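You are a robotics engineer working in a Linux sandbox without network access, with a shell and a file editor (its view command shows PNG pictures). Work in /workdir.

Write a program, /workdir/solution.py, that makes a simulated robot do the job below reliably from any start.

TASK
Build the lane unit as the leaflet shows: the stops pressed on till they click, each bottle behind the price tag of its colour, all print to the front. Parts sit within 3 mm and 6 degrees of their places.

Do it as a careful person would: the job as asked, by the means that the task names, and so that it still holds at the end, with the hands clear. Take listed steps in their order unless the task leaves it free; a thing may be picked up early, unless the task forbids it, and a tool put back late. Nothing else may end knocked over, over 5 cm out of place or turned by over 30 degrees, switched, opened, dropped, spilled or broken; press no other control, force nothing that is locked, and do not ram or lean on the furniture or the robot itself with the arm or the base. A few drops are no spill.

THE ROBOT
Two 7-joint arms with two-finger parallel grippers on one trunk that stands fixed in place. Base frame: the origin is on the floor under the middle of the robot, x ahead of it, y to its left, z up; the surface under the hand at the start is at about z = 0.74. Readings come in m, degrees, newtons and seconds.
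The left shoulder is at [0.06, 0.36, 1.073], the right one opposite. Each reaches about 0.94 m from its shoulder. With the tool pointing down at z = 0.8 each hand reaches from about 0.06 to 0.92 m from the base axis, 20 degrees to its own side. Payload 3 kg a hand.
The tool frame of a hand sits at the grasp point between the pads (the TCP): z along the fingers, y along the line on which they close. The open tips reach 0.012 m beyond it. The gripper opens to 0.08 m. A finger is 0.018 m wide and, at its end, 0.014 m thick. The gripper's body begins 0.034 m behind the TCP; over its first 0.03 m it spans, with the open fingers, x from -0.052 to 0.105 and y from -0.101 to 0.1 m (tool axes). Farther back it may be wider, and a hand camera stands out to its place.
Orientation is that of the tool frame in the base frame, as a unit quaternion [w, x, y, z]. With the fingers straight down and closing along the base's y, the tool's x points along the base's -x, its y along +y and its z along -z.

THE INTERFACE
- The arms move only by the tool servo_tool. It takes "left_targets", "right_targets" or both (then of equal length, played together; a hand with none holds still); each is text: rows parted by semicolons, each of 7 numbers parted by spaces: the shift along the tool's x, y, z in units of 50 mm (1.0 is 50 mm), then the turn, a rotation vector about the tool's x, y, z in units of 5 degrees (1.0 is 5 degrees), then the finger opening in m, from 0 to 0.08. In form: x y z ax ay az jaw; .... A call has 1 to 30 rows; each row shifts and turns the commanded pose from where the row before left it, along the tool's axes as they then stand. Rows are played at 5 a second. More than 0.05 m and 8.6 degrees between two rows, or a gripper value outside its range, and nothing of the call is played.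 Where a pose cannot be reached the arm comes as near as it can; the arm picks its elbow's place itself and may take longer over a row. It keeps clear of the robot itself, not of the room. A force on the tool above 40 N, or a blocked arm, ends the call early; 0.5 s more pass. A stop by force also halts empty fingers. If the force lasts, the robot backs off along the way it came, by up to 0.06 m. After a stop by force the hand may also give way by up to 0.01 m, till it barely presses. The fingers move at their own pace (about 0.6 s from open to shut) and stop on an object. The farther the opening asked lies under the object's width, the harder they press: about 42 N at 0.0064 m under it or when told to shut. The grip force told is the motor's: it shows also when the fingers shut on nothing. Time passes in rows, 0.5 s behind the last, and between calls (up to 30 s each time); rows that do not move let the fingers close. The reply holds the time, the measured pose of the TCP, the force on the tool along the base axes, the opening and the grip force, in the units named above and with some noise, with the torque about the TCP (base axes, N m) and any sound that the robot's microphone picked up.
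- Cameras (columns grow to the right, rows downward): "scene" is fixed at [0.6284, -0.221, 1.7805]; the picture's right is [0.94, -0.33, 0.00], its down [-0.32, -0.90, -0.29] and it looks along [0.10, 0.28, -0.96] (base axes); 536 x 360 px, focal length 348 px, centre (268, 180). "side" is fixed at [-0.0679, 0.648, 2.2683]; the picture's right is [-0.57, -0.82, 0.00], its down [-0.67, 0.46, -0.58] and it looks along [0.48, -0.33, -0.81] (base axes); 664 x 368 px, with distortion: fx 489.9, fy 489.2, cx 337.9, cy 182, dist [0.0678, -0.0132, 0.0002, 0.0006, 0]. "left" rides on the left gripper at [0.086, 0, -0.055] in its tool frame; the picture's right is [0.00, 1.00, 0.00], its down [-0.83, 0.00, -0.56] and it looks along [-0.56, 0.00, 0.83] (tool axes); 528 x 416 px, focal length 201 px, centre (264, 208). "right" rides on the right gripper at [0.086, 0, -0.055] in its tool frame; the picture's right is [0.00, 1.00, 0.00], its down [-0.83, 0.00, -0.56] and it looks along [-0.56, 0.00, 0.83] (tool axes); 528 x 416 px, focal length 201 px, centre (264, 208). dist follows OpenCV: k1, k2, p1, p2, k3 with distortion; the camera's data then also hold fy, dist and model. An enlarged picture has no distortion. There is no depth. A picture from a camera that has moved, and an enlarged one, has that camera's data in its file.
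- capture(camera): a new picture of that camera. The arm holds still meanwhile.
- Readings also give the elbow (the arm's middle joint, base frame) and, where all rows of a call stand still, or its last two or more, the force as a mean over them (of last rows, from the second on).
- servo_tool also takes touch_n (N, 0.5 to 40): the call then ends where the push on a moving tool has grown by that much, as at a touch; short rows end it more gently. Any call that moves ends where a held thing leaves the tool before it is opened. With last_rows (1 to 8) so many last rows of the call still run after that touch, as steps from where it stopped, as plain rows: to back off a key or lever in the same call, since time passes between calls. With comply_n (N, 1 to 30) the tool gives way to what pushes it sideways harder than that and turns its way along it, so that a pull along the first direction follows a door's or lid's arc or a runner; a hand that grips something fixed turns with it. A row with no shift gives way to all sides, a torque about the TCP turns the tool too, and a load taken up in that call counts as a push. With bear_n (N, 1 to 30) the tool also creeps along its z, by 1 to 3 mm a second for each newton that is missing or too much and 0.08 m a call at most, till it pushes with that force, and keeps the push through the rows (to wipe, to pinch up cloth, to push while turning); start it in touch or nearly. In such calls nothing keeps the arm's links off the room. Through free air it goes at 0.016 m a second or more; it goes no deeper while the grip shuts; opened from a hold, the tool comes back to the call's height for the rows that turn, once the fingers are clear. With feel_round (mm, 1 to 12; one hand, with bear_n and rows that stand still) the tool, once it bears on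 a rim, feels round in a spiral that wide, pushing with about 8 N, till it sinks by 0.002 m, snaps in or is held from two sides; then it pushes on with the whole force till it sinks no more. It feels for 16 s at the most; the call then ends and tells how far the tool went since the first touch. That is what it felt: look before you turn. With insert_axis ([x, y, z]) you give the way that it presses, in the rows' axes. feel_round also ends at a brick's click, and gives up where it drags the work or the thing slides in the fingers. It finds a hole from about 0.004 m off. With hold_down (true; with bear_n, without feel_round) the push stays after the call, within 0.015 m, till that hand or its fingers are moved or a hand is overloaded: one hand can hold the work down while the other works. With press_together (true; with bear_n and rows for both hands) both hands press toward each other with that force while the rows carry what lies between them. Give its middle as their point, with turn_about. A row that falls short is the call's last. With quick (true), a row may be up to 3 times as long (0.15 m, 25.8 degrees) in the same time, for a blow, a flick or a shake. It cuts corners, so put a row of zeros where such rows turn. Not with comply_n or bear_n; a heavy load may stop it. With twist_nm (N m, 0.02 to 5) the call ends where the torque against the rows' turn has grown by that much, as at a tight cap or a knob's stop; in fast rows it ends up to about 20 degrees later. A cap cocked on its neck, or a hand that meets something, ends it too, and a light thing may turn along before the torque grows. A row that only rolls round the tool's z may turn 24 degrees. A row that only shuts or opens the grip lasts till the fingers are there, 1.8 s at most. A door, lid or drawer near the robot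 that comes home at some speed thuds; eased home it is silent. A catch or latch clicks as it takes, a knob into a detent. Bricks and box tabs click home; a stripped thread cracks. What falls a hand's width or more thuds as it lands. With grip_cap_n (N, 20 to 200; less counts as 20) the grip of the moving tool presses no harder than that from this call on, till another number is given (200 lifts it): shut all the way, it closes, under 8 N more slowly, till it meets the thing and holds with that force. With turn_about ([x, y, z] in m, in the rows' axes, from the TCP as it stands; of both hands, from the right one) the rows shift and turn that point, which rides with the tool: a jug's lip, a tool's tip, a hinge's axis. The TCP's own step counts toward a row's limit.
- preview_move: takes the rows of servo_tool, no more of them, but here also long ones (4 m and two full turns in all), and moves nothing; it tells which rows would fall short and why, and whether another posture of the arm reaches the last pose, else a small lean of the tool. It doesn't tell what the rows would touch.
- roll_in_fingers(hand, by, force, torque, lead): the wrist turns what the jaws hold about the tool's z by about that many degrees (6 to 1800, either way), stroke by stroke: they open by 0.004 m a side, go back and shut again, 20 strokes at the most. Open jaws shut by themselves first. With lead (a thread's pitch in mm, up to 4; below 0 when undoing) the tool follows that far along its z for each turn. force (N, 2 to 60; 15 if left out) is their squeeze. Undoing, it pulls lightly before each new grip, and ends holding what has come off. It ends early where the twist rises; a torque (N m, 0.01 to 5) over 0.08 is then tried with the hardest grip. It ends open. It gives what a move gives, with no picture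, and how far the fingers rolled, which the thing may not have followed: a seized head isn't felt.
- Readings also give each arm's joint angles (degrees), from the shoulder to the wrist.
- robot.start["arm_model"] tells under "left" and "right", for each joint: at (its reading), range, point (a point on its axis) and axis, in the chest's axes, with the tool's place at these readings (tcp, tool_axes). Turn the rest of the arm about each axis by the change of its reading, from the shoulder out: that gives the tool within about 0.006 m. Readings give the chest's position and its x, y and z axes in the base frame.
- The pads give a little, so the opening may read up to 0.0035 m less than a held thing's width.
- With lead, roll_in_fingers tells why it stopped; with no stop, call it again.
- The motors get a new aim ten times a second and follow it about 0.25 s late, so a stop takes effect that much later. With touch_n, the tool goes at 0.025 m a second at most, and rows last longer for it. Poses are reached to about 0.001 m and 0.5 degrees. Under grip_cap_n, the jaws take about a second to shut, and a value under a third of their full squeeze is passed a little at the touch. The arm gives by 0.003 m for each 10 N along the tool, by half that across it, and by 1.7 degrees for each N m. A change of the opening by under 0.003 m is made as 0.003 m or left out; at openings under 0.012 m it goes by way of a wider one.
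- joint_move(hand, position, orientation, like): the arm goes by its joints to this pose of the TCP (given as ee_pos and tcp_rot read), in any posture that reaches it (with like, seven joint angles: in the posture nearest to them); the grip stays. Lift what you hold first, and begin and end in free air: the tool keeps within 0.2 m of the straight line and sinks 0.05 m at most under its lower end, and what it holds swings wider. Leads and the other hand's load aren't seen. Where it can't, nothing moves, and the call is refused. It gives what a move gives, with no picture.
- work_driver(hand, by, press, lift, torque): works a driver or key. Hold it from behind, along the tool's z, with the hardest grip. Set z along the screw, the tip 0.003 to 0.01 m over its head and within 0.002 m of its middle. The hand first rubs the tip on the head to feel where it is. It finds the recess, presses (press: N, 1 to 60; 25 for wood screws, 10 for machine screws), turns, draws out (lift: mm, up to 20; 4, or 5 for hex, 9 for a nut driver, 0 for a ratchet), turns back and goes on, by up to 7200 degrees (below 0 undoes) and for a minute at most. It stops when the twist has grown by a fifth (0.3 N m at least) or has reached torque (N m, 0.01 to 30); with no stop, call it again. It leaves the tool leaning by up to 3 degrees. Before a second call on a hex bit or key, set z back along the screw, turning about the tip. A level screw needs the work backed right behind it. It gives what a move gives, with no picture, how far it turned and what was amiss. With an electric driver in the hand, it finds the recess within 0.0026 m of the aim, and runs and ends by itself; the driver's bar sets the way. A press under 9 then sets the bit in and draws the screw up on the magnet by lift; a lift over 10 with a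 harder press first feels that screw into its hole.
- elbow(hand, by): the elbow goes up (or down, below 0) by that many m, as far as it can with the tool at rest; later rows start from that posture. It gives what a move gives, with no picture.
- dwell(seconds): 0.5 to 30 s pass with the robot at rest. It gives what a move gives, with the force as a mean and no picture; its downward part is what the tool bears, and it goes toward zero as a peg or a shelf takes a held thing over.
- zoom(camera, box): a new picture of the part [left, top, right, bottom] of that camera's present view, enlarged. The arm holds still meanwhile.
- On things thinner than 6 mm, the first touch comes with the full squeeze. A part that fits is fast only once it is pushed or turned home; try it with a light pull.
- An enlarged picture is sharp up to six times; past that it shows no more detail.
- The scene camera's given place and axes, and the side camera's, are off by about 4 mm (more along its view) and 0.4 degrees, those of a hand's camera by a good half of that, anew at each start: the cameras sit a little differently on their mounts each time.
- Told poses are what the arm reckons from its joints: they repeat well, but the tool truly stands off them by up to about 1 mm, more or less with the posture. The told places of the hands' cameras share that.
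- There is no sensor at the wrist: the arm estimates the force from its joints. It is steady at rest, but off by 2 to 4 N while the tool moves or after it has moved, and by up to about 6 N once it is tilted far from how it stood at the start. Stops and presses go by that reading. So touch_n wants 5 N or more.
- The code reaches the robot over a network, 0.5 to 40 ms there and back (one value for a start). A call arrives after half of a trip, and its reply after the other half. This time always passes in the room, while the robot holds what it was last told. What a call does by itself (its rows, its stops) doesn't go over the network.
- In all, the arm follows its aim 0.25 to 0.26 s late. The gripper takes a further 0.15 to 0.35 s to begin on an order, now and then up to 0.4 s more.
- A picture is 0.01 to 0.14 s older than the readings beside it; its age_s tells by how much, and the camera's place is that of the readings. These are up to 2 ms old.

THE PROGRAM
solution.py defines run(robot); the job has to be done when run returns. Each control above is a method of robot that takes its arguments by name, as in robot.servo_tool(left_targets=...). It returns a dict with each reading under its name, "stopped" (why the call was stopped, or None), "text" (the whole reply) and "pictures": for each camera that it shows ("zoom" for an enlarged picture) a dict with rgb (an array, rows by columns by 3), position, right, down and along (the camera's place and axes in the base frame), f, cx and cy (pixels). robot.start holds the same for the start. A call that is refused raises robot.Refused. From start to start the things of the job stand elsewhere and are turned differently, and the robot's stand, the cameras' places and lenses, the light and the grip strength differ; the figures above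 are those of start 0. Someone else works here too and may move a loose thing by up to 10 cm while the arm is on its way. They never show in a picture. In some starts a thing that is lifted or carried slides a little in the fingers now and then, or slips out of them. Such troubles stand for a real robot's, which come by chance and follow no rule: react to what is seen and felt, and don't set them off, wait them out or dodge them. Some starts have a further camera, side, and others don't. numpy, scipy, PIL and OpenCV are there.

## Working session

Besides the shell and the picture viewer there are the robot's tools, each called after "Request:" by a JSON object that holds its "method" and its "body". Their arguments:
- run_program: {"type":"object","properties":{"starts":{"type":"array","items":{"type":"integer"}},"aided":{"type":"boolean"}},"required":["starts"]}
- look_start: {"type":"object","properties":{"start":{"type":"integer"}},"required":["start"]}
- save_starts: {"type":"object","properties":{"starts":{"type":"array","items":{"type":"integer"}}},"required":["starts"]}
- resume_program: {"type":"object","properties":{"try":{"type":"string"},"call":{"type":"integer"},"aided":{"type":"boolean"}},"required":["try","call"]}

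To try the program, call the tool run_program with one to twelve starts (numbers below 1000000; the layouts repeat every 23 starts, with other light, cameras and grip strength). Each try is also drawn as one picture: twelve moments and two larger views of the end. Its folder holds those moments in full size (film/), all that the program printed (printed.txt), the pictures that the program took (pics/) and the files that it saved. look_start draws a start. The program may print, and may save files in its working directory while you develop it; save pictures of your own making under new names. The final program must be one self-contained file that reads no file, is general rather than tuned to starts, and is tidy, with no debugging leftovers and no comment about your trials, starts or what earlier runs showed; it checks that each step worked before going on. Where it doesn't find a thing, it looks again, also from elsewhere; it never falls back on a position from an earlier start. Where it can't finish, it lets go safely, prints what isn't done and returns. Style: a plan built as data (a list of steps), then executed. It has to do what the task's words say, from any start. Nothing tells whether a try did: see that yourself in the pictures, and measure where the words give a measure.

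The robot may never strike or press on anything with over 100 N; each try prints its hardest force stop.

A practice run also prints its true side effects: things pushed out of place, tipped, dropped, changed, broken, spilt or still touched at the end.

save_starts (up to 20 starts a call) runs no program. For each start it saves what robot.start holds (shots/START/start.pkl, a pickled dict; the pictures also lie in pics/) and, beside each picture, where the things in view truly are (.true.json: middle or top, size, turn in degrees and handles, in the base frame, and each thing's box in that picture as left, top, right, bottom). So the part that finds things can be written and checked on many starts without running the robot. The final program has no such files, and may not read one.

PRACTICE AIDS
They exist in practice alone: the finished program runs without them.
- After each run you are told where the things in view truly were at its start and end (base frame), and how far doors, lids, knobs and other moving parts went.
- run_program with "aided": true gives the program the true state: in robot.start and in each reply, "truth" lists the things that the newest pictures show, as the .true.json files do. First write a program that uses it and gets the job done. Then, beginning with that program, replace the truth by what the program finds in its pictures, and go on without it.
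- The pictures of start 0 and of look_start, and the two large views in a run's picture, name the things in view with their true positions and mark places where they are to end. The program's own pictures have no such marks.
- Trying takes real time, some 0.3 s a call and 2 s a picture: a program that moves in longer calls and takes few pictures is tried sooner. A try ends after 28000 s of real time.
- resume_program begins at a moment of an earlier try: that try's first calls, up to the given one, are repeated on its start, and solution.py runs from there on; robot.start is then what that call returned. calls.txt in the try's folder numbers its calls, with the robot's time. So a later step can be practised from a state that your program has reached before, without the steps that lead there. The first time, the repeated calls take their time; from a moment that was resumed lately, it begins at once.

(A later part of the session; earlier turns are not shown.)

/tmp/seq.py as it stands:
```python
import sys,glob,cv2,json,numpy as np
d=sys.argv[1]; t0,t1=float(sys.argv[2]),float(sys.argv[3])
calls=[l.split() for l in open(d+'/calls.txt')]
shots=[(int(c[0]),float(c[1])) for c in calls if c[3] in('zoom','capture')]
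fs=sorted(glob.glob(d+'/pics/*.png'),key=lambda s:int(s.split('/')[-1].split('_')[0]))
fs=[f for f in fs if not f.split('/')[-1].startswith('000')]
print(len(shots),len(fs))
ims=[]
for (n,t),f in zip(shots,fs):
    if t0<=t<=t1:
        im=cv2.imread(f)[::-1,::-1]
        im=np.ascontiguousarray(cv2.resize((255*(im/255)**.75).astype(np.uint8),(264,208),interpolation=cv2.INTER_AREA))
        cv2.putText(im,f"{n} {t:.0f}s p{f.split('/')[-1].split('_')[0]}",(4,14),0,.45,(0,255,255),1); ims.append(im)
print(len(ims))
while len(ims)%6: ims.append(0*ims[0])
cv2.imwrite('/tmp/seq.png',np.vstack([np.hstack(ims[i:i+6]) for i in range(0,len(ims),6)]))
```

View /tmp/ends048.png

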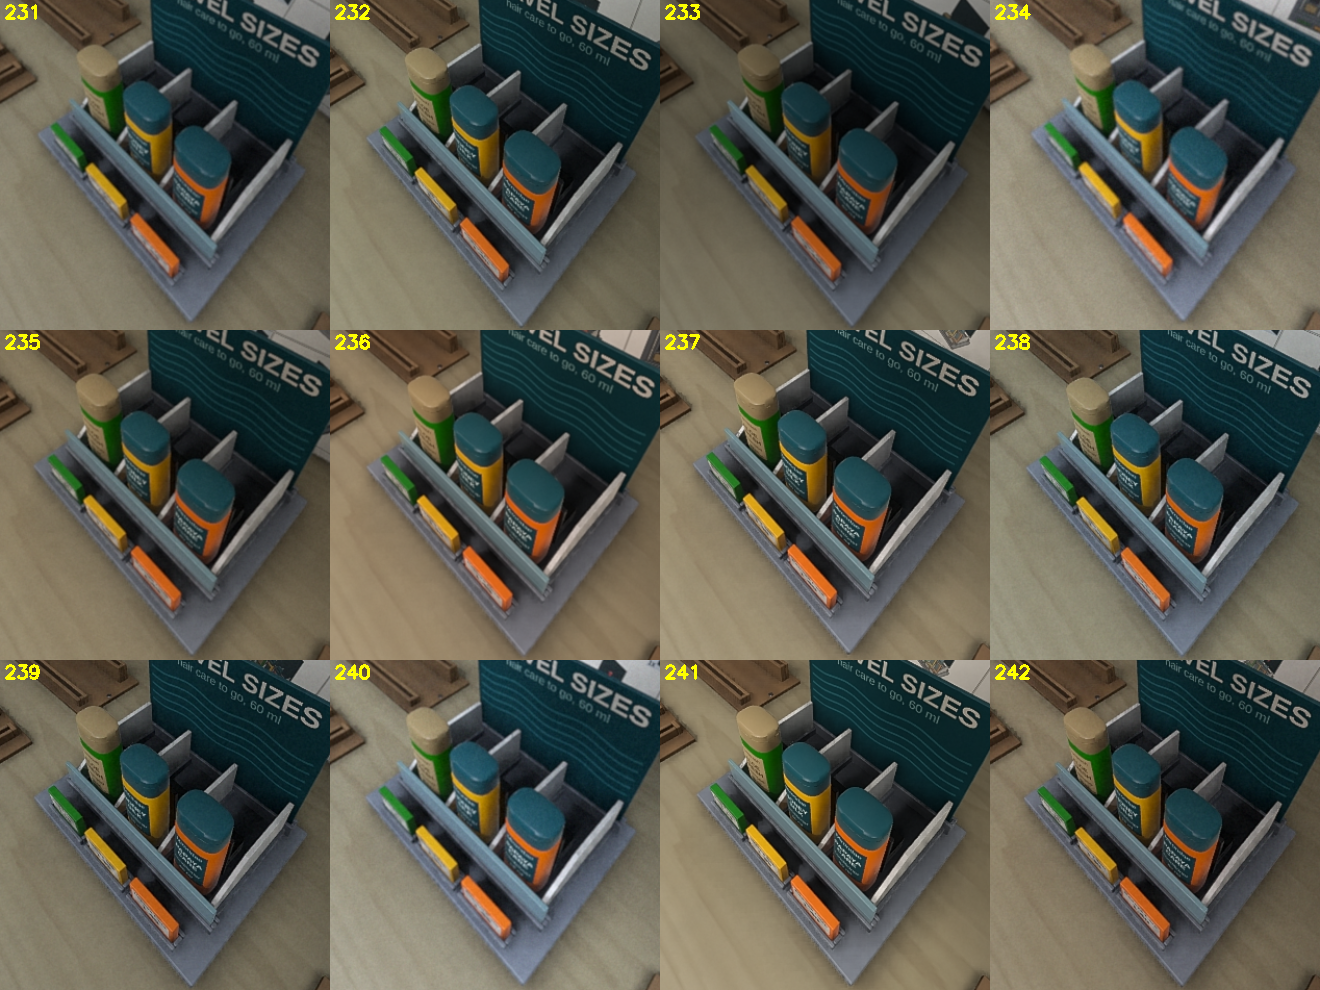

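View /workdir/runs/048_start237/film.png

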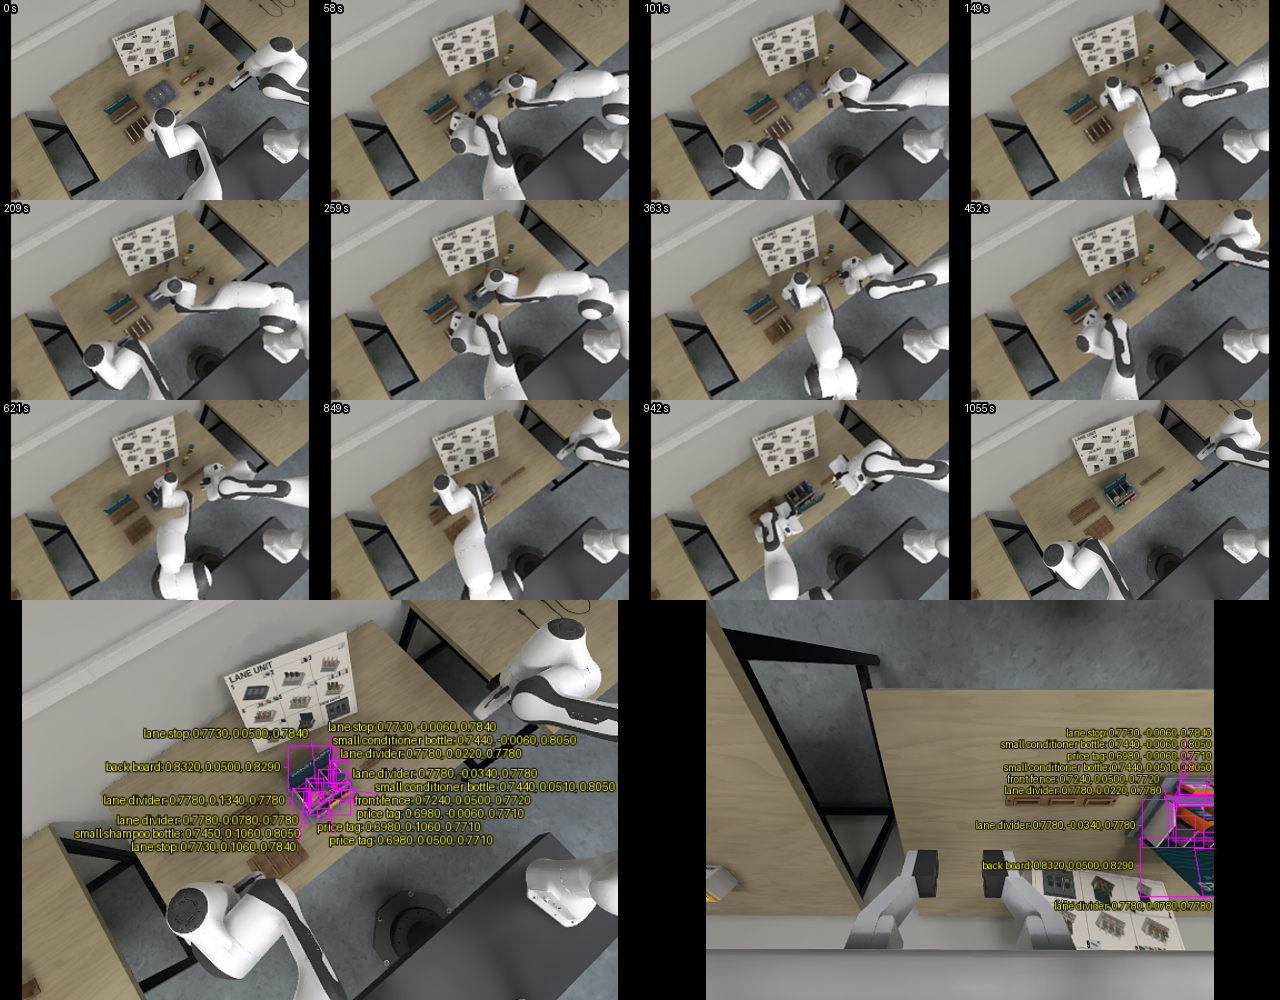

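```bash
cd /workdir && cat runs/048_start237/printed.txt; cat dev/hooks.py; cat dev/build.py; cat /tmp/fr.py
```

```text
right stop: the part slipped out of the fingers
yellow bottle: the part slipped out of the fingers
back board: the part slipped out of the fingers
The lane unit is built.


# ================= dev hooks
import time as _time, traceback as _tb, pickle as _pk
_LOG=[None]; _T0=_time.time(); _N=[0]; _CELL=[None]
_NAMES={BASE:'base',STOP:'stop',DIVIDER:'divider',TAG:'tag',FENCE:'fence',BOARD:'board',BOTTLE:'bottle',LEAFLET:'leaflet'}
def log(*a):
    if _LOG[0] is None: _LOG[0]=open('log.txt','w')
    print(f'[{_N[0]}]',*a,file=_LOG[0],flush=True)
def _f(v,n=1): return '('+' '.join(f'{x:.{n}f}' for x in np.ravel(v))+')'
def _p(T): return 'None' if T is None else _f(T[:3,3])+_f(rotvec(T))
class _Robot:
    def __init__(s,r): s._r=r; s.start=r.start; s.Refused=r.Refused; s.truth={}
    def __getattr__(s,n):
        def f(**k):
            _N[0]+=1
            r=getattr(s._r,n)(**k)
            if 'truth' in r: s.truth=r['truth']
            if n=='servo_tool':
                h='left' if 'left_targets' in k else 'right'
                ex=[l for l in r['text'].split('\n') if l and not l.split(':')[0].endswith(('ee_pos','tcp_rot','force','torque','opening','angles','elbow','position','axes','time',"tool's z of"))]
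                opt={a:b for a,b in k.items() if not a.endswith('targets') and a!='insert_axis'}
                log('   ',h[0],f"t={r['time']}",k[h+'_targets'].count(';')+1,opt or '',_f(np.array(r[h+'_ee_pos'])*1000),'F',_f(r[h+'_ft_force']),'op',round(r[h+'_opening']*1000,1),'j',_f(r[h+'_joint angles'][:3],0),' | '.join(x.split('; the commanded')[0].replace('the force on the tool changed by as much as was asked','TOUCH') for x in ex))
            if n=='joint_move': log('joint_move',k['hand'],_f(r[k['hand']+'_joint angles'],0),r['stopped'])
            if n=='preview_move' and 'fall short' in r['text']: log('preview',r['text'][:170])
            return r
        return f
def _draw(p,things):
    im=np.clip(255*(p.rgb/255)**0.75,0,255).astype(np.uint8); im=cv2.resize(im,None,fx=1.5,fy=1.5,interpolation=cv2.INTER_CUBIC)
    for t in things:
        P,n,T,sp=outline(p,t,t.pose,[o for o in things if o is not t])
        for q,d,l in zip(P,T,sp):
            u=p.pixels(np.array([q-d*l*.2,q+d*l*.2]))*1.5-.5
            cv2.line(im,tuple((u[0]*16).astype(int)),tuple((u[1]*16).astype(int)),(255,0,255),1,cv2.LINE_AA,4)
    return im[::-1,::-1]
def _save(tag,pics):
    ims=[_draw(p,_CELL[0].scene.known()) for p in pics]
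    cv2.imwrite(f'o{_N[0]:03d}_{tag}.jpg',np.ascontiguousarray(np.hstack(ims)[...,::-1]),[1,88])
def _wrap(cls,name,after=None,before=None):
    o=getattr(cls,name)
    def f(self,*a,**k):
        c=before(self,*a,**k) if before else None
        r=o(self,*a,**k)
        if after: after(self,r,c,*a,**k)
        return r
    setattr(cls,name,f)
def _nm(t): return _NAMES[t.kind]+'/'+t.colour
def _scene(S):
    al=[S.base,S.leaflet]+S.parts
    return dict(things=[(t.pose,t.seat,t.sunk,t.faced,t.was) for t in al],top=S.top,racks={al.index(t):r.pose for t,r in S.racks.items()})
def _snap(S,pics):
    return _scene(S)|dict(pics=[dict(n=p.n,pose=p.pose,tool=p.tool,tone=p.table_tone,hands=p.hs) for p in pics])
def _dump(tag,S,pics,thing=None):
    d=_snap(S,pics); d['thing']=None if thing is None else ([S.base,S.leaflet]+S.parts).index(thing)
    _pk.dump(d,open(f's{_N[0]:03d}_{tag}.pkl','wb'))
def _lk(s,r,c,*a): r.n=_N[0]; r.hs=[(round(x.opening),x.pose) for x in (s,s.other)]
_wrap(Arm,'look',_lk)
_wrap(Arm,'calibrate',lambda s,r,c:log('calib',s.name,r,_p(inv(MOUNT)@s.mount)))
_wrap(Cell,'__init__',lambda s,r,c,*a:_CELL.__setitem__(0,s))
def _sup(S,t,pics):
    if t.pose is None: return 'LOST'
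    m,l=support(pics,t,S.known(t)); a,b=edge_support(pics,t,S.known(t)); return f'sup {m/max(l,1):.2f} e {a/max(b,1):.2f} len {l/t.shape.extent:.1f}'
def _tru(t):
    tr=_CELL[0].arms[0].robot.truth
    c=[x for x in (tr.get('things',[]) if isinstance(tr,dict) else tr) if _NAMES[t.kind] in x['name']]
    if not c or t.pose is None: return ''
    x=min(c,key=lambda x:np.linalg.norm(np.array(x['centre'])*1000-t.middle))
    return f"TRUTH d{_f(t.middle-np.array(x['centre'])*1000)} yaw {x.get('yaw')} tilt {x.get('tilt')}"
def _fi(s,r,c,t,p,h=()):
    log('find',_nm(t),_sup(s,t,p),_p(t.pose),'' if t.faced else 'UNFACED','' if t.pose is None or t.resting else 'ODD',f'{_time.time()-c:.0f}s',_tru(t) if t.was is not None else '')
    if t.was is not None and p: _save('find',p)
_wrap(Scene,"find",_fi,lambda s,t,p,h=():(_dump('find',s,p,t),_time.time())[1])
_wrap(Scene,'find_leaflet',lambda s,r,c,p:log('leaflet',_p(s.leaflet.pose)))
_wrap(Cell,'look_for',lambda s,r,c,t,p=(),l=0:_save('survey',p) if len(t)>3 and p else None)
_wrap(Scene,'check',lambda s,r,c,t,p:(log('check',_nm(t),_sup(s,t,p),'moved',_p(None if t.pose is None else inv(c)@t.pose),_tru(t)),_save('check',p)),lambda s,t,p:(_dump('check',s,p,t),t.pose)[1])
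_wrap(Scene,'glance',lambda s,r,c,t,p:t.pose is None and (log('glance LOST',_nm(t)),_save('glance',p)),lambda s,t,p:_dump('glance'+str(s.parts.index(t)),s,p,t))
_wrap(Scene,'register',lambda s,r,c,p:log('register',bool(r),_sup(s,s.base,p),_p(s.base.pose),[_f(f.change,2) for f in (r or [])[1:]][1:],_tru(s.base)),lambda s,p:_dump('reg',s,p,next((a.load for a in _CELL[0].arms if a.load),None)))
_wrap(Scene,'in_hand',lambda s,r,c,t,p,f=():(log('in_hand',_nm(t),_sup(s,t,p),'slid',_p(inv(p[0].tool)@t.pose@inv(c)@p[0].tool),'on base',_p(inv(s.base.pose)@t.pose),'' if t.faced else 'UNFACED'),_save('hand',p)),lambda s,t,p,f=():(f or _dump('hand',s,p,t),t.pose)[1])
_wrap(Scene,'sits',lambda s,r,c,t,p,l=0:(log('sits',_nm(t),r,c,'->',_sup(s,t,p) if not r else '',_p(None if t.pose is None else inv(s.base.pose)@t.pose),_tru(t)),r or _save('sits',p)),lambda s,t,p,l=0:(_dump('sits'+str(s.parts.index(t)),s,p,t),s.known(),_sup(s,t,p))[2])
def _ds(m):
    if m is None: return 'NONE'
    g=m.grasp.pose; q=lambda S:'-' if S is None else f"lean{np.degrees(np.arccos(min(1,-S.tool(g)[2,2]))):.0f} r{m.arm.stretch(S.tool(g)):.0f} q{_f(m.arm.wrist_angles(S.tool(g)),0)}"+(f' askew{S.askew}' if S.askew else '')
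    return f"{m.arm.name} {m.price:.0f} {_f(g[:3,3],0)} w{m.grasp.width} {q(m.start)} -> {q(m.end)} "+('final' if m.final else f'PASS {_f(m.passed.pose[:3,3],0)} w{m.passed.width}' if m.passed else 'via' if m.grasp.width else 'DRAG '+_f((m.end.pose-m.start.pose)[:2,3],0))
_wrap(Planner,'route',lambda s,r,c,t,g:log('ROUTE',_nm(t),_ds(r),f'{_time.time()-c:.0f}s'),lambda *a:_time.time())
_wrap(Arm,'swing',lambda s,r,c,g:log('SWING',s.name,c,_f(s.joints,0)),lambda s,g:_f(s.joints,0)+_p(s.pose))
def _fl(s,r,c,*a,**k):
    S=_CELL[0].scene
    if s.load and S.base.pose is not None: log('  felt',r,'part on base',_p(inv(S.base.pose)@s.load.pose),'from',c)
_wrap(Arm,'feel',_fl,lambda s,*a,**k:_p(inv(_CELL[0].scene.base.pose)@s.load.pose) if s.load and _CELL[0].scene.base.pose is not None else None)
_PLAN=[None]
def _state():
    c=_CELL[0]; S=c.scene; al=[S.base,S.leaflet]+S.parts; st=c.arms[0].robot.start
    st={k:st[k] for k in ('arm_model','chest position')}|dict(pictures={a.name:{k:(v if k!='rgb' else np.shape(v)) for k,v in st['pictures'][a.name].items()} for a in c.arms})
    return _scene(S)|dict(start=st,n=_N[0],
      arms=[dict(mount=a.mount,told_mount=a.told_mount,table_tone=a.table_tone,jaw=a.jaw,grip=a.grip,width=a.width,load=a.load and al.index(a.load)) for a in c.arms])
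def _restore(c,plan,d):
    S=c.scene; al=[S.base,S.leaflet]+S.parts; S.top=np.array([d['top'].min(0),d['top'].max(0)],float)
    S.racks={al[k]:Thing(al[k].kind.holder,'table',T) for k,T in d['racks'].items()}
    for t,v in zip(al,d['things']):
        t.pose,t.seat,t.sunk,t.faced,t.was=v
        if t.seat is not None: t.seat=next(s.seat for s in plan if np.allclose(s.seat,t.seat))
    for a,v in zip(c.arms,d['arms']):
        a.__dict__.update(v); a.load=a.load and al[a.load]
    _N[0]=d['n']
_mp=make_plan
def make_plan():
    _PLAN[0]=_mp(); return _PLAN[0]
_do=Cell.install
def _install(cell,thing,seat):
    _pk.dump(_state(),open(f'state{_N[0]:03d}.pkl','wb'))
    log('=====',next(s.name for s in _PLAN[0] if s.seat is seat),f'{_time.time()-_T0:.0f}s')
    try: return _do(cell,thing,seat)
    except Trouble as e:
        log('TROUBLE',e); raise
Cell.install=_install
_STATE=None
_sv=Cell.survey
def _survey(s):
    if _STATE is None: return _sv(s)
    _restore(s,_PLAN[0],_STATE)
Cell.survey=_survey
_run=run
def run(robot):
    r=_Robot(robot)
    if _STATE:
        r.start=dict(r.start)|_STATE['start']
        for v in r.start['pictures'].values(): v['rgb']=np.zeros(v['rgb'],np.uint8)
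    try: _run(r)
    except Exception:
        log(_tb.format_exc()); print(_tb.format_exc()[-700:])
    log('END',f'{_time.time()-_T0:.0f}s')
import glob,sys
parts=[open(f).read() for f in sorted(glob.glob('/workdir/src/[a-z]_*.py'))]
src=''.join(parts)
open('/workdir/dev/prog.py','w').write(src)
if len(sys.argv)>1:
    extra=''.join(open(f).read() for f in sys.argv[1:] if f!='final')
    open('/workdir/solution.py','w').write(src+extra)
print(len(src.split('\n')),'lines')
import sys,re,glob,collections
rows=[];n=collections.Counter()
for d in sorted(sum((glob.glob(a) for a in sys.argv[1:]),[])):
    try: L=open(d+'/log.txt').read().split('\n')
    except FileNotFoundError: continue
    step=''
    for i,l in enumerate(L):
        if '=====' in l: step=l.split('=====')[1].split()[-2]; n[step]+=1
        if "'feel_round'" in l:
            b=re.search(r'part on base \((\S+) (\S+) (\S+)\)',L[i-1])
            t0=re.search(r't=(\S+)',L[i-2]); t1=re.search(r't=(\S+)',l)
            w=re.search(r'first touch: \[(\S+), (\S+), (\S+)\]',l)
            a=next((re.search(r'part on base \((\S+) (\S+) (\S+)\)',x) for x in L[i:i+6] if 'felt' in x),None)
            why=l.split('hand): ')[-1][:14] if 'stopped' in l else '-'
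            rows.append((step,float(b[3])-14 if b else -99,d[5:].replace('start',''),l.split(']')[0][1:],round(float(t1[1])-float(t0[1])) if t0 else -1,[round(1000*float(w[k]),1) for k in (1,2,3)] if w else None,round(float(a[3])-14,1) if a else None,why))
print(dict(n))
for r in sorted(rows): print(r[0],f'{r[1]:.1f}',*r[2:])
```

```bash
cd /workdir && python3 dev/build.py dev/hooks.py
```

```text
2172 lines
```

Request:
{"method": "run_program", "body": {"starts": [237]}}

```text
start 237: the program ran to its end; ended at 853 s after 604 calls; force stops 0; side effects: none; picture: runs/049_start237/film.png
truly, at the start (base frame, m): lane divider middle [0.665, 0.387, 0.77], turned -90.0 degrees; lane divider middle [0.665, 0.342, 0.77], turned -90.0 degrees; lane divider middle [0.665, 0.297, 0.77], turned -90.0 degrees; lane divider middle [0.665, 0.252, 0.77], turned -90.0 degrees; front fence middle [0.802, 0.33, 0.764], turned -90.0 degrees; back board middle [0.868, 0.33, 0.821], turned -90.0 degrees; price tag middle [0.745, -0.31, 0.763], turned -90.0 degrees; small shampoo bottle middle [0.859, -0.247, 0.791], turned -114.0 degrees; price tag middle [0.745, -0.16, 0.763], turned -90.0 degrees; small conditioner bottle middle [0.909, -0.341, 0.791], turned -132.0 degrees; price tag middle [0.745, -0.235, 0.763], turned -90.0 degrees; small conditioner bottle middle [0.903, -0.114, 0.791], turned -51.0 degrees; lane stop middle [0.623, -0.168, 0.77], turned -103.0 degrees; lane stop middle [0.656, -0.238, 0.77], turned -122.0 degrees; lane stop middle [0.63, -0.317, 0.755], turned 35.0 degrees; lane unit base middle [0.765, 0.05, 0.755], turned -90.0 degrees
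truly, at the end (base frame, m): lane divider middle [0.778, 0.078, 0.778], turned -90.0 degrees; lane divider middle [0.778, 0.134, 0.778], turned -90.0 degrees; lane divider middle [0.778, -0.034, 0.778], turned -90.0 degrees; lane divider middle [0.778, 0.022, 0.778], turned -90.0 degrees; front fence middle [0.724, 0.05, 0.772], turned -90.0 degrees; back board middle [0.832, 0.05, 0.829], turned -90.0 degrees; price tag middle [0.698, 0.105, 0.771], turned -90.0 degrees; small shampoo bottle middle [0.744, 0.106, 0.805], turned -90.0 degrees; price tag middle [0.698, 0.05, 0.771], turned -90.0 degrees; small conditioner bottle middle [0.744, 0.05, 0.805], turned -90.0 degrees; price tag middle [0.698, -0.006, 0.771], turned -90.0 degrees; small conditioner bottle middle [0.743, -0.006, 0.805], turned -91.0 degrees; lane stop middle [0.774, -0.006, 0.784], turned -90.0 degrees; lane stop middle [0.774, 0.05, 0.784], turned -90.0 degrees; lane stop middle [0.774, 0.106, 0.784], turned -89.0 degrees
left stop: the part slipped out of the fingers
The lane unit is built.
```

```bash
cd /workdir && python3 dev/build.py final && cmp solution.py dev/final_v3.py && echo restored; awk '{printf "%s:%s%s ", $1, substr($4,1,1), ($2-p>0.05? sprintf("%.1f",$2-p):""); p=$2; if(NR%20==0) printf "[t=%s]\n",$2}' runs/048_start237/calls.txt; echo; python3 /tmp/seq.py runs/048_start237 830 1055; wc -l src/*
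```

```text
2172 lines
restored
1:s1.6 2:s0.7 3:z 4:c 5:s1.9 6:s0.8 7:z 8:c 9:p0.2 10:s2.5 11:c 12:p0.1 13:s2.6 14:c0.1 15:p30.0 16:s2.1 17:p0.1 18:s4.7 19:c0.1 20:s1.3 [t=48.8]
21:s2.3 22:s0.7 23:s0.7 24:s1.7 25:s1.5 26:p0.9 27:s1.4 28:s3.1 29:p0.3 30:s3.7 31:p0.1 32:s2.3 33:z 34:p0.2 35:s4.0 36:p0.1 37:s3.2 38:z 39:p0.1 40:s2.5 [t=77.6]
41:z 42:p23.2 43:s2.7 44:c 45:s1.6 46:s2.3 47:s0.8 48:s0.7 49:s0.7 50:s1.6 51:s1.6 52:p0.1 53:s3.3 54:s2.3 55:s1.1 56:s1.7 57:p0.2 58:s4.2 59:p0.2 60:s4.7 [t=130.6]
61:c 62:p0.3 63:s1.1 64:c 65:s1.2 66:s2.4 67:s0.7 68:s1.8 69:s1.5 70:p0.8 71:s3.4 72:p0.1 73:s3.1 74:s1.8 75:d1.0 76:z 77:z 78:s1.7 79:s0.9 80:d1.0 [t=153.4]
81:z 82:z 83:s1.8 84:s0.8 85:s0.7 86:s0.7 87:s0.7 88:s0.7 89:s0.8 90:s0.7 91:s1.4 92:s1.6 93:s1.8 94:z 95:z 96:p0.7 97:s3.1 98:p0.1 99:s4.1 100:c [t=173.1]
101:s1.2 102:s2.3 103:s0.7 104:s0.7 105:s0.8 106:s1.6 107:s1.5 108:p1.3 109:s3.4 110:s1.5 111:d1.0 112:z 113:z 114:s1.7 115:s1.0 116:s0.7 117:s0.7 118:s1.4 119:s2.2 120:s1.4 [t=198.2]
121:s1.8 122:z 123:z 124:p5.8 125:s2.9 126:p0.1 127:s5.2 128:c 129:s1.7 130:s2.5 131:s0.7 132:s0.7 133:s0.7 134:s1.7 135:s1.5 136:p0.2 137:s4.5 138:s2.2 139:s1.2 140:s1.7 [t=233.3]
141:p0.2 142:s3.9 143:p0.1 144:s2.7 145:c 146:s1.1 147:s0.7 148:s2.5 149:s0.7 150:s0.8 151:s0.7 152:s1.1 153:s1.5 154:p1.2 155:s3.1 156:s1.6 157:d1.0 158:z 159:z 160:s1.9 [t=258.1]
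161:s0.9 162:s0.7 163:s0.7 164:s0.7 165:s0.8 166:s0.7 167:s0.7 168:s0.7 169:s0.8 170:s1.3 171:s2.0 172:s1.1 173:s1.7 174:z 175:z0.1 176:p0.8 177:s4.4 178:p0.1 179:s2.1 180:z [t=278.4]
181:p0.2 182:s3.1 183:p0.2 184:s3.5 185:z 186:p3.2 187:s2.0 188:p 189:s3.1 190:c0.1 191:s1.2 192:s2.5 193:s0.7 194:s0.9 195:s0.7 196:s1.3 197:s2.0 198:p1.1 199:s2.7 200:s1.6 [t=308.5]
201:d1.0 202:z 203:z 204:s2.2 205:s0.9 206:s0.7 207:s0.8 208:s0.7 209:s0.8 210:s0.7 211:s0.7 212:s0.8 213:s0.7 214:s1.6 215:s1.5 216:s1.9 217:z 218:z 219:p2.6 220:s1.3 [t=327.4]
221:p0.1 222:s2.7 223:c 224:s1.2 225:s2.6 226:s0.7 227:s0.7 228:s1.1 229:s2.0 230:p1.4 231:s3.0 232:s1.5 233:d1.1 234:z 235:z 236:s2.1 237:s0.9 238:s0.7 239:s0.8 240:s0.7 [t=350.7]
241:s0.7 242:s0.7 243:s1.5 244:s1.3 245:d1.0 246:z 247:z 248:s2.7 249:s1.7 250:z 251:z 252:p2.0 253:s1.1 254:p0.1 255:s2.1 256:c 257:s1.3 258:s2.6 259:s0.7 260:s0.7 [t=370.9]
261:s0.7 262:s1.2 263:s1.9 264:p0.9 265:s2.8 266:s1.7 267:d1.1 268:z 269:z 270:s2.5 271:s0.9 272:s0.7 273:s0.8 274:s0.7 275:s0.7 276:s0.7 277:s0.7 278:s0.8 279:s0.7 280:s1.1 [t=391.5]
281:s0.9 282:s5.9 283:s0.8 284:s1.1 285:d1.0 286:z 287:z 288:s3.0 289:s1.7 290:z 291:z 292:p2.4 293:s1.6 294:p0.1 295:s2.7 296:c 297:s1.3 298:s2.5 299:s0.7 300:s0.7 [t=417.9]
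301:s0.8 302:s1.1 303:s1.9 304:p1.3 305:s3.9 306:s1.5 307:d1.0 308:z 309:z 310:s2.6 311:s0.9 312:s0.7 313:s0.7 314:s1.9 315:s1.4 316:s1.7 317:z 318:z0.1 319:p2.6 320:s3.3 [t=445.3]
321:p0.1 322:s3.3 323:j3.7 324:p0.1 325:s3.5 326:c 327:s1.7 328:s2.5 329:s0.8 330:s0.7 331:s0.7 332:s1.6 333:s1.8 334:p0.7 335:s3.1 336:s1.8 337:d1.0 338:z 339:z 340:s2.2 [t=474.6]
341:s0.9 342:s0.7 343:s0.8 344:s0.7 345:s0.7 346:s0.7 347:s0.7 348:s0.8 349:s0.7 350:s1.4 351:s1.1 352:s1.8 353:z 354:z 355:p2.7 356:s1.8 357:p0.1 358:s2.7 359:c 360:s1.6 [t=494.5]
361:s2.3 362:s0.7 363:s0.7 364:s0.8 365:s1.6 366:s1.8 367:p1.2 368:s3.7 369:s1.7 370:d1.0 371:z 372:z0.1 373:s2.5 374:s1.0 375:s0.7 376:s0.7 377:s1.6 378:s1.1 379:s1.7 380:z0.1 [t=519.5]
381:z 382:p2.7 383:s5.1 384:p 385:s1.7 386:p0.1 387:s6.2 388:c 389:s1.6 390:s2.6 391:s0.7 392:s0.7 393:s0.7 394:s1.1 395:s1.8 396:p0.7 397:s2.4 398:s1.5 399:d1.0 400:z [t=550.1]
401:z 402:s2.9 403:s0.9 404:s0.7 405:s0.7 406:s0.8 407:s0.7 408:s0.7 409:s0.7 410:s0.9 411:s0.8 412:s1.4 413:s1.2 414:s1.7 415:z 416:z 417:p5.8 418:s4.7 419:p0.1 420:s6.3 [t=581.1]
421:c 422:p0.2 423:s1.3 424:s1.3 425:s2.3 426:s1.2 427:s1.9 428:p1.1 429:s4.1 430:s2.3 431:s0.9 432:s1.7 433:p1.3 434:p0.2 435:p0.2 436:p0.1 437:s6.1 438:c 439:s1.6 440:s2.3 [t=611.2]
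441:s0.7 442:s0.7 443:s1.2 444:s1.9 445:p0.5 446:s1.8 447:p0.1 448:s2.9 449:s1.5 450:d1.0 451:z0.1 452:z 453:s3.6 454:s0.9 455:s0.8 456:s0.7 457:s0.7 458:s0.7 459:s0.7 460:s0.8 [t=632.5]
461:s0.7 462:s0.7 463:s1.5 464:s1.6 465:s1.8 466:z 467:z 468:p3.1 469:s3.3 470:p0.1 471:s4.9 472:c0.1 473:s1.1 474:s0.7 475:s2.3 476:s1.7 477:s1.5 478:p2.1 479:s3.5 480:s1.8 [t=665.0]
481:d1.0 482:z 483:z 484:s3.5 485:s0.9 486:s0.7 487:s0.7 488:s3.7 489:s1.1 490:s1.7 491:z 492:z 493:p2.7 494:s1.3 495:p0.1 496:s3.4 497:c0.1 498:p0.2 499:s2.1 500:s0.7 [t=688.9]
501:s0.7 502:s2.6 503:s0.7 504:s0.7 505:s0.7 506:s1.7 507:s1.5 508:p1.3 509:s2.5 510:s1.7 511:d1.0 512:z 513:z 514:s3.3 515:s0.9 516:s0.8 517:s0.7 518:s3.6 519:s1.1 520:s1.7 [t=716.1]
521:z 522:z 523:p1.7 524:s1.4 525:p0.1 526:s3.0 527:c 528:s0.9 529:s0.7 530:s2.3 531:s0.7 532:s0.7 533:s0.8 534:s1.6 535:s1.6 536:p1.7 537:s1.6 538:p0.1 539:s4.5 540:z0.1 [t=739.6]
541:p0.1 542:s3.7 543:z 544:p0.1 545:s2.5 546:z 547:p11.3 548:s3.6 549:c 550:s0.7 551:s0.7 552:s2.3 553:s0.8 554:s0.7 555:s0.7 556:s1.7 557:s1.5 558:p1.9 559:s4.6 560:s1.6 [t=778.1]
561:d1.0 562:z 563:z 564:s3.7 565:s0.9 566:d1.1 567:z 568:z 569:s3.5 570:s0.7 571:s0.8 572:s0.7 573:s0.7 574:s3.6 575:s1.4 576:s1.8 577:z 578:z 579:p2.6 580:s4.4 [t=805.0]
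581:p0.1 582:s1.9 583:z 584:p0.2 585:s3.1 586:p0.2 587:s3.6 588:z 589:p9.8 590:s1.7 591:p0.1 592:s4.9 593:c 594:s0.9 595:s2.4 596:s0.7 597:s0.7 598:s1.3 599:s2.4 600:p0.6 [t=839.6]
601:s1.7 602:p0.2 603:s3.0 604:p0.6 605:s1.5 606:p 607:s2.1 608:z0.1 609:p0.2 610:s3.8 611:z 612:p0.2 613:s3.9 614:p0.1 615:s2.5 616:z 617:p9.7 618:s2.3 619:c 620:p0.1 [t=871.6]
621:s2.3 622:c 623:p14.8 624:s2.3 625:z 626:p0.1 627:s3.8 628:z 629:p0.1 630:s3.4 631:z 632:p12.9 633:s4.3 634:p0.2 635:s5.9 636:c 637:s0.8 638:s0.7 639:s2.3 640:s0.7 [t=926.2]
641:s0.8 642:s0.7 643:s1.1 644:s2.3 645:p1.2 646:s4.1 647:p0.2 648:s5.5 649:d1.0 650:z 651:z 652:s2.3 653:s2.5 654:s1.1 655:s1.1 656:s1.8 657:p0.1 658:s4.5 659:p0.7 660:s3.2 [t=960.4]
661:p0.1 662:s3.8 663:s1.8 664:d1.0 665:z 666:z 667:s2.7 668:s0.9 669:d1.0 670:z 671:z 672:s3.2 673:s0.7 674:s0.7 675:s0.7 676:s0.8 677:s0.7 678:s0.7 679:s0.7 680:s0.7 [t=980.6]
681:s0.8 682:s1.6 683:s1.2 684:s1.0 685:s1.5 686:d1.0 687:z 688:z0.1 689:s3.2 690:s0.7 691:s0.7 692:s1.2 693:d2.5 694:s1.2 695:d1.0 696:z 697:z 698:s2.6 699:s0.7 700:s1.3 [t=1002.9]
701:s1.4 702:d2.5 703:s1.1 704:d1.0 705:z0.1 706:z 707:s7.1 708:s0.8 709:s0.9 710:s0.7 711:s1.1 712:s1.3 713:d2.5 714:s1.1 715:d1.0 716:z 717:z 718:s4.0 719:z 720:z [t=1029.5]
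721:p1.8 722:s1.5 723:z 724:p0.2 725:s3.1 726:p0.1 727:s5.1 728:z 729:p10.3 730:s3.7 
128 128
28
   202 src/a_geom.py
   203 src/b_parts.py
   341 src/c_vision.py
   283 src/d_scene.py
   198 src/e_arm.py
   405 src/f_plan.py
   460 src/g_cell.py
    79 src/h_steps.py
  2171 total
```

View /tmp/seq.png

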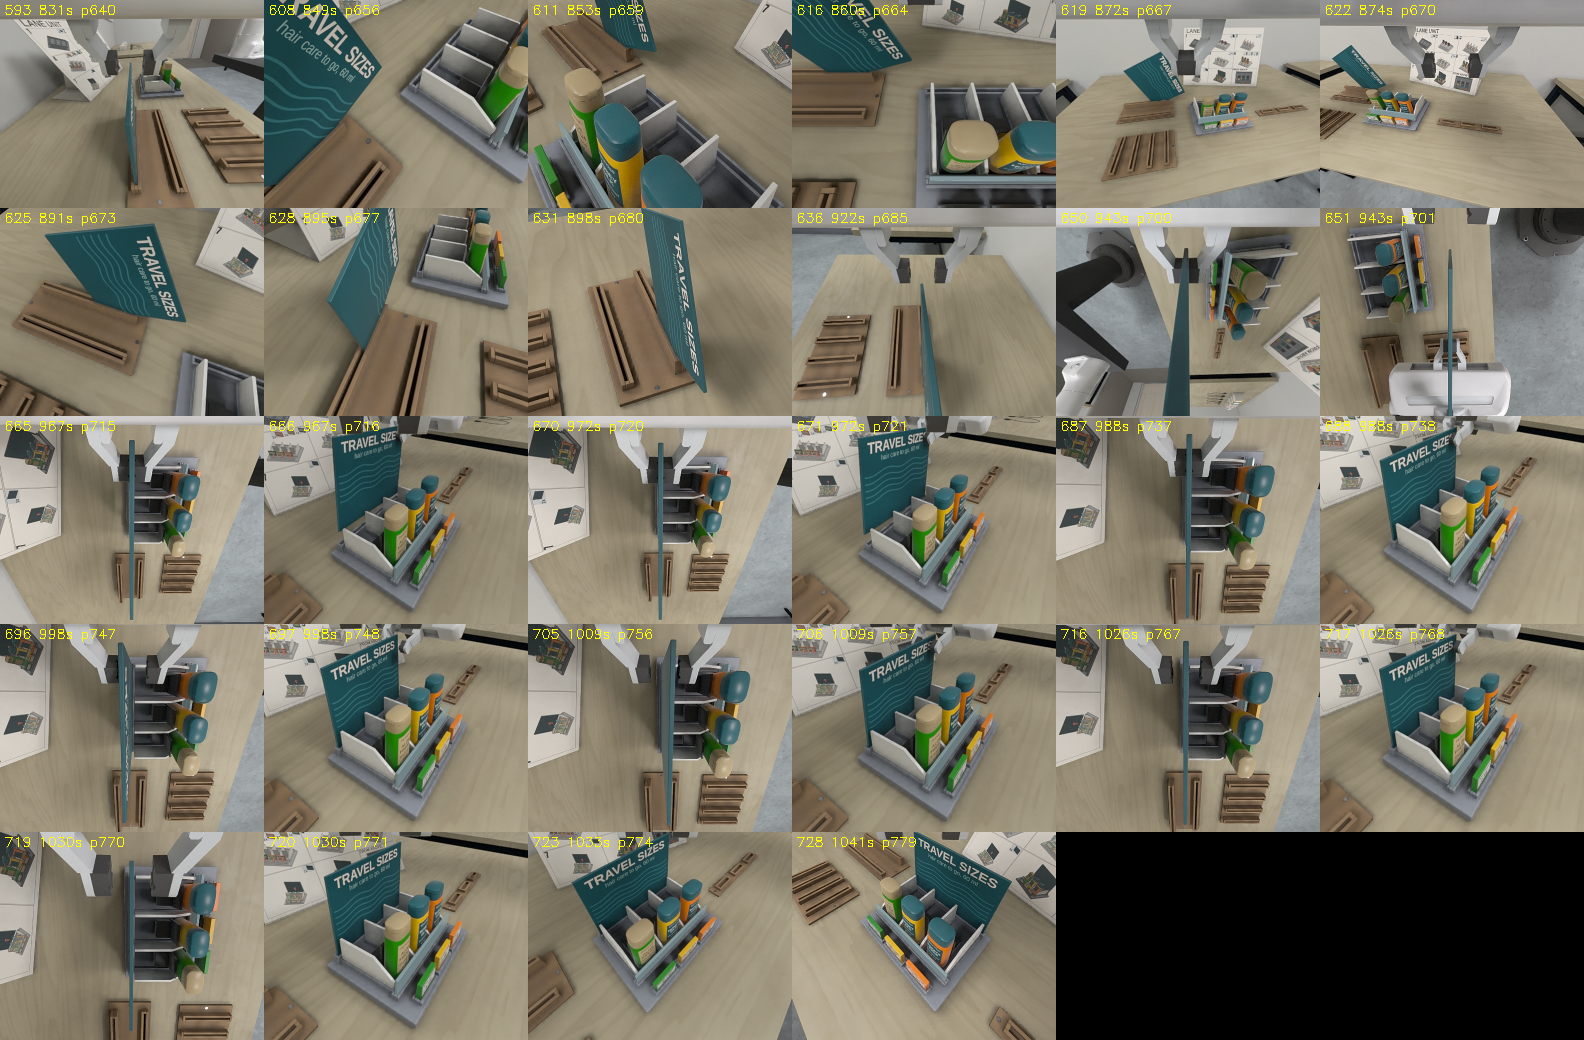

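```bash
cd /workdir && cat > solution.py <<'E'
def run(robot):
    s = robot.start
    print(s["stopped"], {k: s[k] for k in s if k.endswith(("ft_force", "opening", "ee_pos", "time"))})
E
cat src/e_arm.py; grep -n "def " src/g_cell.py
```

```text
# ---------------------------------------------------------------- one arm and its camera

DOWN = turn(Y, 180)
MOUNT = shift(86, 0, -55) @ turn(Y, -34.22) @ turn(Z, 90)
WRIST, WRIST_OFFSET, UPPER_ARM, FOREARM, REACH = 207.0, 88.0, 327.0, 393.0, 715.0


class Trouble(Exception):
    """A step did not go as planned."""


class Blocked(Trouble):
    """A hand cannot get where it should."""


class Arm:
    def __init__(self, robot, name):
        self.robot, self.name, self.side = robot, name, 1 if name == "left" else -1
        model = robot.start["arm_model"][name]
        self.shoulder = 1000 * (np.array(robot.start["chest position"]) + model["point"][0])
        self.twists, self.easy_joints = np.add(model["range"][-1], (12, -12)), list(model["at"])
        self.load, self.grip, self.width = None, None, 0.0      # the held part, its pose in the tool frame, its width
        self.clicked = self.fell_short = False
        self.read(robot.start)
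        self.jaw = round(self.opening)
        self.told_mount = inv(self.pose) @ camera_pose(robot.start["pictures"][name])
        self.told_mount[:3, :3] = MOUNT[:3, :3]
        self.mount, self.table_tone, self.other = MOUNT, None, None
        self.aside = shift(600, self.side * 450, 1030) @ DOWN

    def read(self, reply):
        w, x, y, z = reply[f"{self.name}_tcp_rot"]
        self.pose = shift(1000 * np.array(reply[f"{self.name}_ee_pos"]))
        self.pose[:3, :3] = Rotation.from_quat([x, y, z, w]).as_matrix()
        self.opening, self.joints = 1000 * reply[f"{self.name}_opening"], reply[f"{self.name}_joint angles"]
        self.clicked |= any(sound in reply.get("text", "").partition("heard:")[2] for sound in ("snap", "click"))

    def call(self, control, **arguments):
        """Works a control and takes note of what both hands report."""
        reply = control(**arguments)
        self.read(reply)
        self.other.read(reply)
        for arm in (self, self.other):
            if arm.load:
                arm.load.pose = arm.pose @ arm.grip
                if arm.opening < 0.4 * arm.width:
                    arm.load.lose()
                    arm.load = None
                    raise Trouble("the part slipped out of the fingers")
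                if "left the tool" in (reply["stopped"] or ""):
                    arm.set_jaw(0)       # the opening then tells whether the part is really gone
        return reply

    @property
    def hand(self):
        return hand_shape(round(self.opening)), self.pose

    @property
    def height(self):
        """Of the hand's lowest point over the table."""
        return apply(self.pose, self.hand[0].corners)[:, 2].min() - TABLE

    def at(self, pose):
        return distance(self.pose, pose) < 2 and angle(self.pose, pose) < 1

    @property
    def wound(self):
        """Whether the first and third joints have turned far against each other, toward their ends."""
        return max(abs(self.joints[0]), abs(self.joints[2])) > 80

    def swing(self, goal):
        """Goes to a pose by the joints, into an easy posture."""
        with suppress(self.robot.Refused):
            self.call(self.robot.joint_move, hand=self.name, position=list(goal[:3, 3] / 1000), like=self.easy_joints,
                      orientation=list(np.roll(Rotation.from_matrix(goal[:3, :3]).as_quat(), 1)))

    def wrist(self, poses):
        """Where the wrist is at these tool poses."""
        axis, inward = poses[..., :3, 2], self.shoulder - poses[..., :3, 3]
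        return poses[..., :3, 3] - WRIST * axis + WRIST_OFFSET * unit(np.cross(np.cross(axis, inward), axis))

    def stretch(self, poses):
        return np.linalg.norm(self.wrist(poses) - self.shoulder, axis=-1)

    def wrist_angles(self, poses):
        """The last three joints' angles at these tool poses, with the elbow up."""
        ahead, stretch = unit(self.wrist(poses) - self.shoulder), self.stretch(poses)[..., None]
        dip = np.arccos(np.clip((FOREARM ** 2 + stretch ** 2 - UPPER_ARM ** 2) / (2 * FOREARM * stretch), -1, 1))
        aside = unit(np.cross(Z, ahead))
        forearm = np.cos(dip) * ahead + np.sin(dip) * np.cross(aside, ahead)
        along_x, along_y, along_z = np.einsum("...ji,...j->i...", poses[..., :3, :3], -forearm)
        roll = np.arctan2(*(np.sum(poses[..., :3, 2] * way, axis=-1) for way in (aside, np.cross(aside, forearm))))
        twist = self.side * np.degrees(np.arctan2(along_y, along_x)) - self.twists.mean()
        return np.degrees(roll), np.degrees(np.arccos(-along_z)), (twist + 180) % 360 - 180 + self.twists.mean()

    def strain(self, poses):
        """A price for holding the tool so; infinite where the arm cannot."""
        (roll, bend, twist), stretch = self.wrist_angles(poses), self.stretch(poses)
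        lean = np.degrees(np.arccos(np.clip(-poses[..., 2, 2], -1, 1)))
        price = (np.maximum(stretch - 660, 0) / 12) ** 2 + 3 * np.maximum(stretch - 710, 0) + (lean / 25) ** 2
        price += (np.maximum(np.abs(roll) - 70, 0) / 20) ** 2 + (np.maximum(25 - bend, 0) / 9) ** 2 + (twist / 70) ** 2
        possible = (stretch < REACH) & (stretch > 280) & (twist > self.twists[0]) & (twist < self.twists[1])
        return np.where(possible & (lean < 110), price, np.inf)

    @staticmethod
    def rows(path, step, swing=8.0):
        poses = [path[0], *along(path, step, swing)]
        return np.array([[*T[:3, 3], *rotvec(T)] for T in inv(poses[:-1]) @ poses[1:]])

    def targets(self, rows):
        lines = (" ".join(f"{v:.5f}" for v in (*row[:3] / 50, *row[3:] / 5, self.jaw / 1000)) for row in rows)
        return {f"{self.name}_targets": ";".join(lines)}

    def can_follow(self, path):
        rows = self.rows([self.pose, *path[:-1:len(path) // 12 + 1], path[-1]], 300, 60)
        return "fall short" not in self.robot.preview_move(**self.targets(rows))["text"]

    def play(self, rows, **options):
        """Plays rows of shifts and turns; gives the reason if they were cut short."""
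        for first in range(0, len(rows), 30):
            reply = self.call(self.robot.servo_tool, **self.targets(rows[first:first + 30]), **options)
            self.fell_short = "out of reach" in reply["text"]
            if reply["stopped"] or self.fell_short and first + 30 < len(rows):
                return reply["stopped"] or "it fell short"
        return None

    def follow(self, path, step=40.0):
        stopped = self.play(self.rows([self.pose, *path], step))
        if stopped or distance(self.pose, path[-1]) > 15:
            raise Blocked(f"the {self.name} arm did not get there: {stopped or 'it fell short'}")

    def settle(self, goal, tolerance, error=None, tries=6, gain=0.6):
        """Corrects the tool's pose till the error is within the tolerance."""
        for _ in range(tries):
            if (error() if error else distance(self.pose, goal) + angle(self.pose, goal)) < tolerance:
                return
            self.follow([between(self.pose, goal, gain)], 15)

    def feel(self, goal, force, step=5.0):
        """Moves toward a pose till the tool meets this force; tells whether it did."""
        ahead = unit((goal - self.pose)[:3, 3])
        if self.play(self.rows([self.pose, goal], step), touch_n=force):
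            return True
        held_up = (goal - self.pose)[:3, 3] @ ahead > 2.5 and not self.fell_short
        if held_up:
            self.play(self.rows([goal, self.pose], 15))
        return held_up

    def press(self, force):
        """Pushes straight down with this force and eases off."""
        self.feel(raised(self.pose, -0.9 * force), force, 2.5)

    def set_jaw(self, opening):
        self.jaw = round(float(np.clip(opening, 0, 80)))
        self.play(np.zeros((1, 6)))

    def release(self, opening):
        self.load = None
        self.set_jaw(opening)

    def rest(self, seconds=0.5):
        self.call(self.robot.dwell, seconds=seconds)

    def snap(self, box=None):
        if box is None:
            return self.robot.capture(camera=self.name)["pictures"][self.name]
        return self.robot.zoom(camera=self.name, box=[int(v) for v in box])["pictures"]["zoom"]

    def calibrate(self):
        """Finds from the open fingers how the camera sits on the hand; tells whether that worked."""
        picture = Picture(self.snap((132, 180, 396, 388)), MOUNT)
        if calibrate(picture, self.opening) < 0.6:
            return False
        self.mount = picture.pose
        return True

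    def look(self, points=None):
        """A picture from the hand, enlarged to hold just these points."""
        box, view = None, self.robot.start["pictures"][self.name]
        if points is not None:
            whole = Picture(view, self.pose @ self.mount)
            uv = np.clip(whole.pixels(points), 0, whole.size)
            size = whole.size * np.clip(1.1 * np.max(np.ptp(uv, axis=0) / whole.size), 1 / 6, 1)
            corner = np.clip((uv.min(0) + uv.max(0) - size) / 2, 0, whole.size - size)
            box = (*corner, *corner + size)
        data = self.snap(box)
        self.pose = camera_pose(data) @ inv(self.told_mount)
        picture = Picture(data, self.pose @ self.mount, [self.hand, self.other.hand], self.table_tone)
        picture.tool = self.pose
        return picture


def viewing(target, azimuth, elevation, reach):
    """The tool pose from which its camera sees a point clear of the fingers; azimuth 0 looks ahead."""
    eye = target - reach * apply(turn(Z, azimuth) @ turn(Y, elevation), X)
    return shift(eye) @ turn(Z, azimuth) @ turn(Y, elevation - 65) @ DOWN @ shift(-MOUNT[:3, 3])
8:def around(point, reach):
20:    def tip(self, degrees, inset):
26:    def tool(self, height):
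29:    def offsets(self):
33:    def height(self):
36:    def stray(self):
43:    def __init__(self, robot):
50:    def park(self, arm):
62:    def go(self, arm, goal):
74:    def go_to_work(self, arm, goal):
82:    def look_from(self, arm, pose, points=None):
90:    def overview(self, arm):
106:    def wide_views(self, azimuth, across):
111:    def close_views(self, target, reach, azimuths=(-50, 50, 0)):
116:    def survey(self):
123:    def look_for(self, things, pictures=(), least=0.0):
136:    def find_base(self, pictures=()):
142:    def find_again(self, thing, place):
160:    def goal(self, kind, seat):
163:    def watch(self, move, tool):
167:    def reach_for(self, thing, move):
194:    def close_on(arm, thing, grasp, tool, side):
211:    def take(self, thing, move, seat):
227:    def balance(self, arm, board, opening):
247:    def let_go(self, move):
256:    def set_down(self, thing, move):
263:    def drag(self, thing, move):
280:    def hand_over(self, thing, move):
294:    def look_at_base(self, arm, thing):
303:    def measure(self, arm):
312:    def build_in(self, thing, move, seat):
340:    def lower(self, arm, entry):
358:    def press_on(arm, entry):
369:    def level(self, arm, entry):
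380:    def confirm(self, arm, thing):
386:    def install(self, thing, seat):
414:    def make_room(self, thing):
422:    def carry_out(self, thing, move, seat):
440:    def inspect(self, lean):
449:    def back_off(self, keep=None):
458:    def withdraw(self):
```

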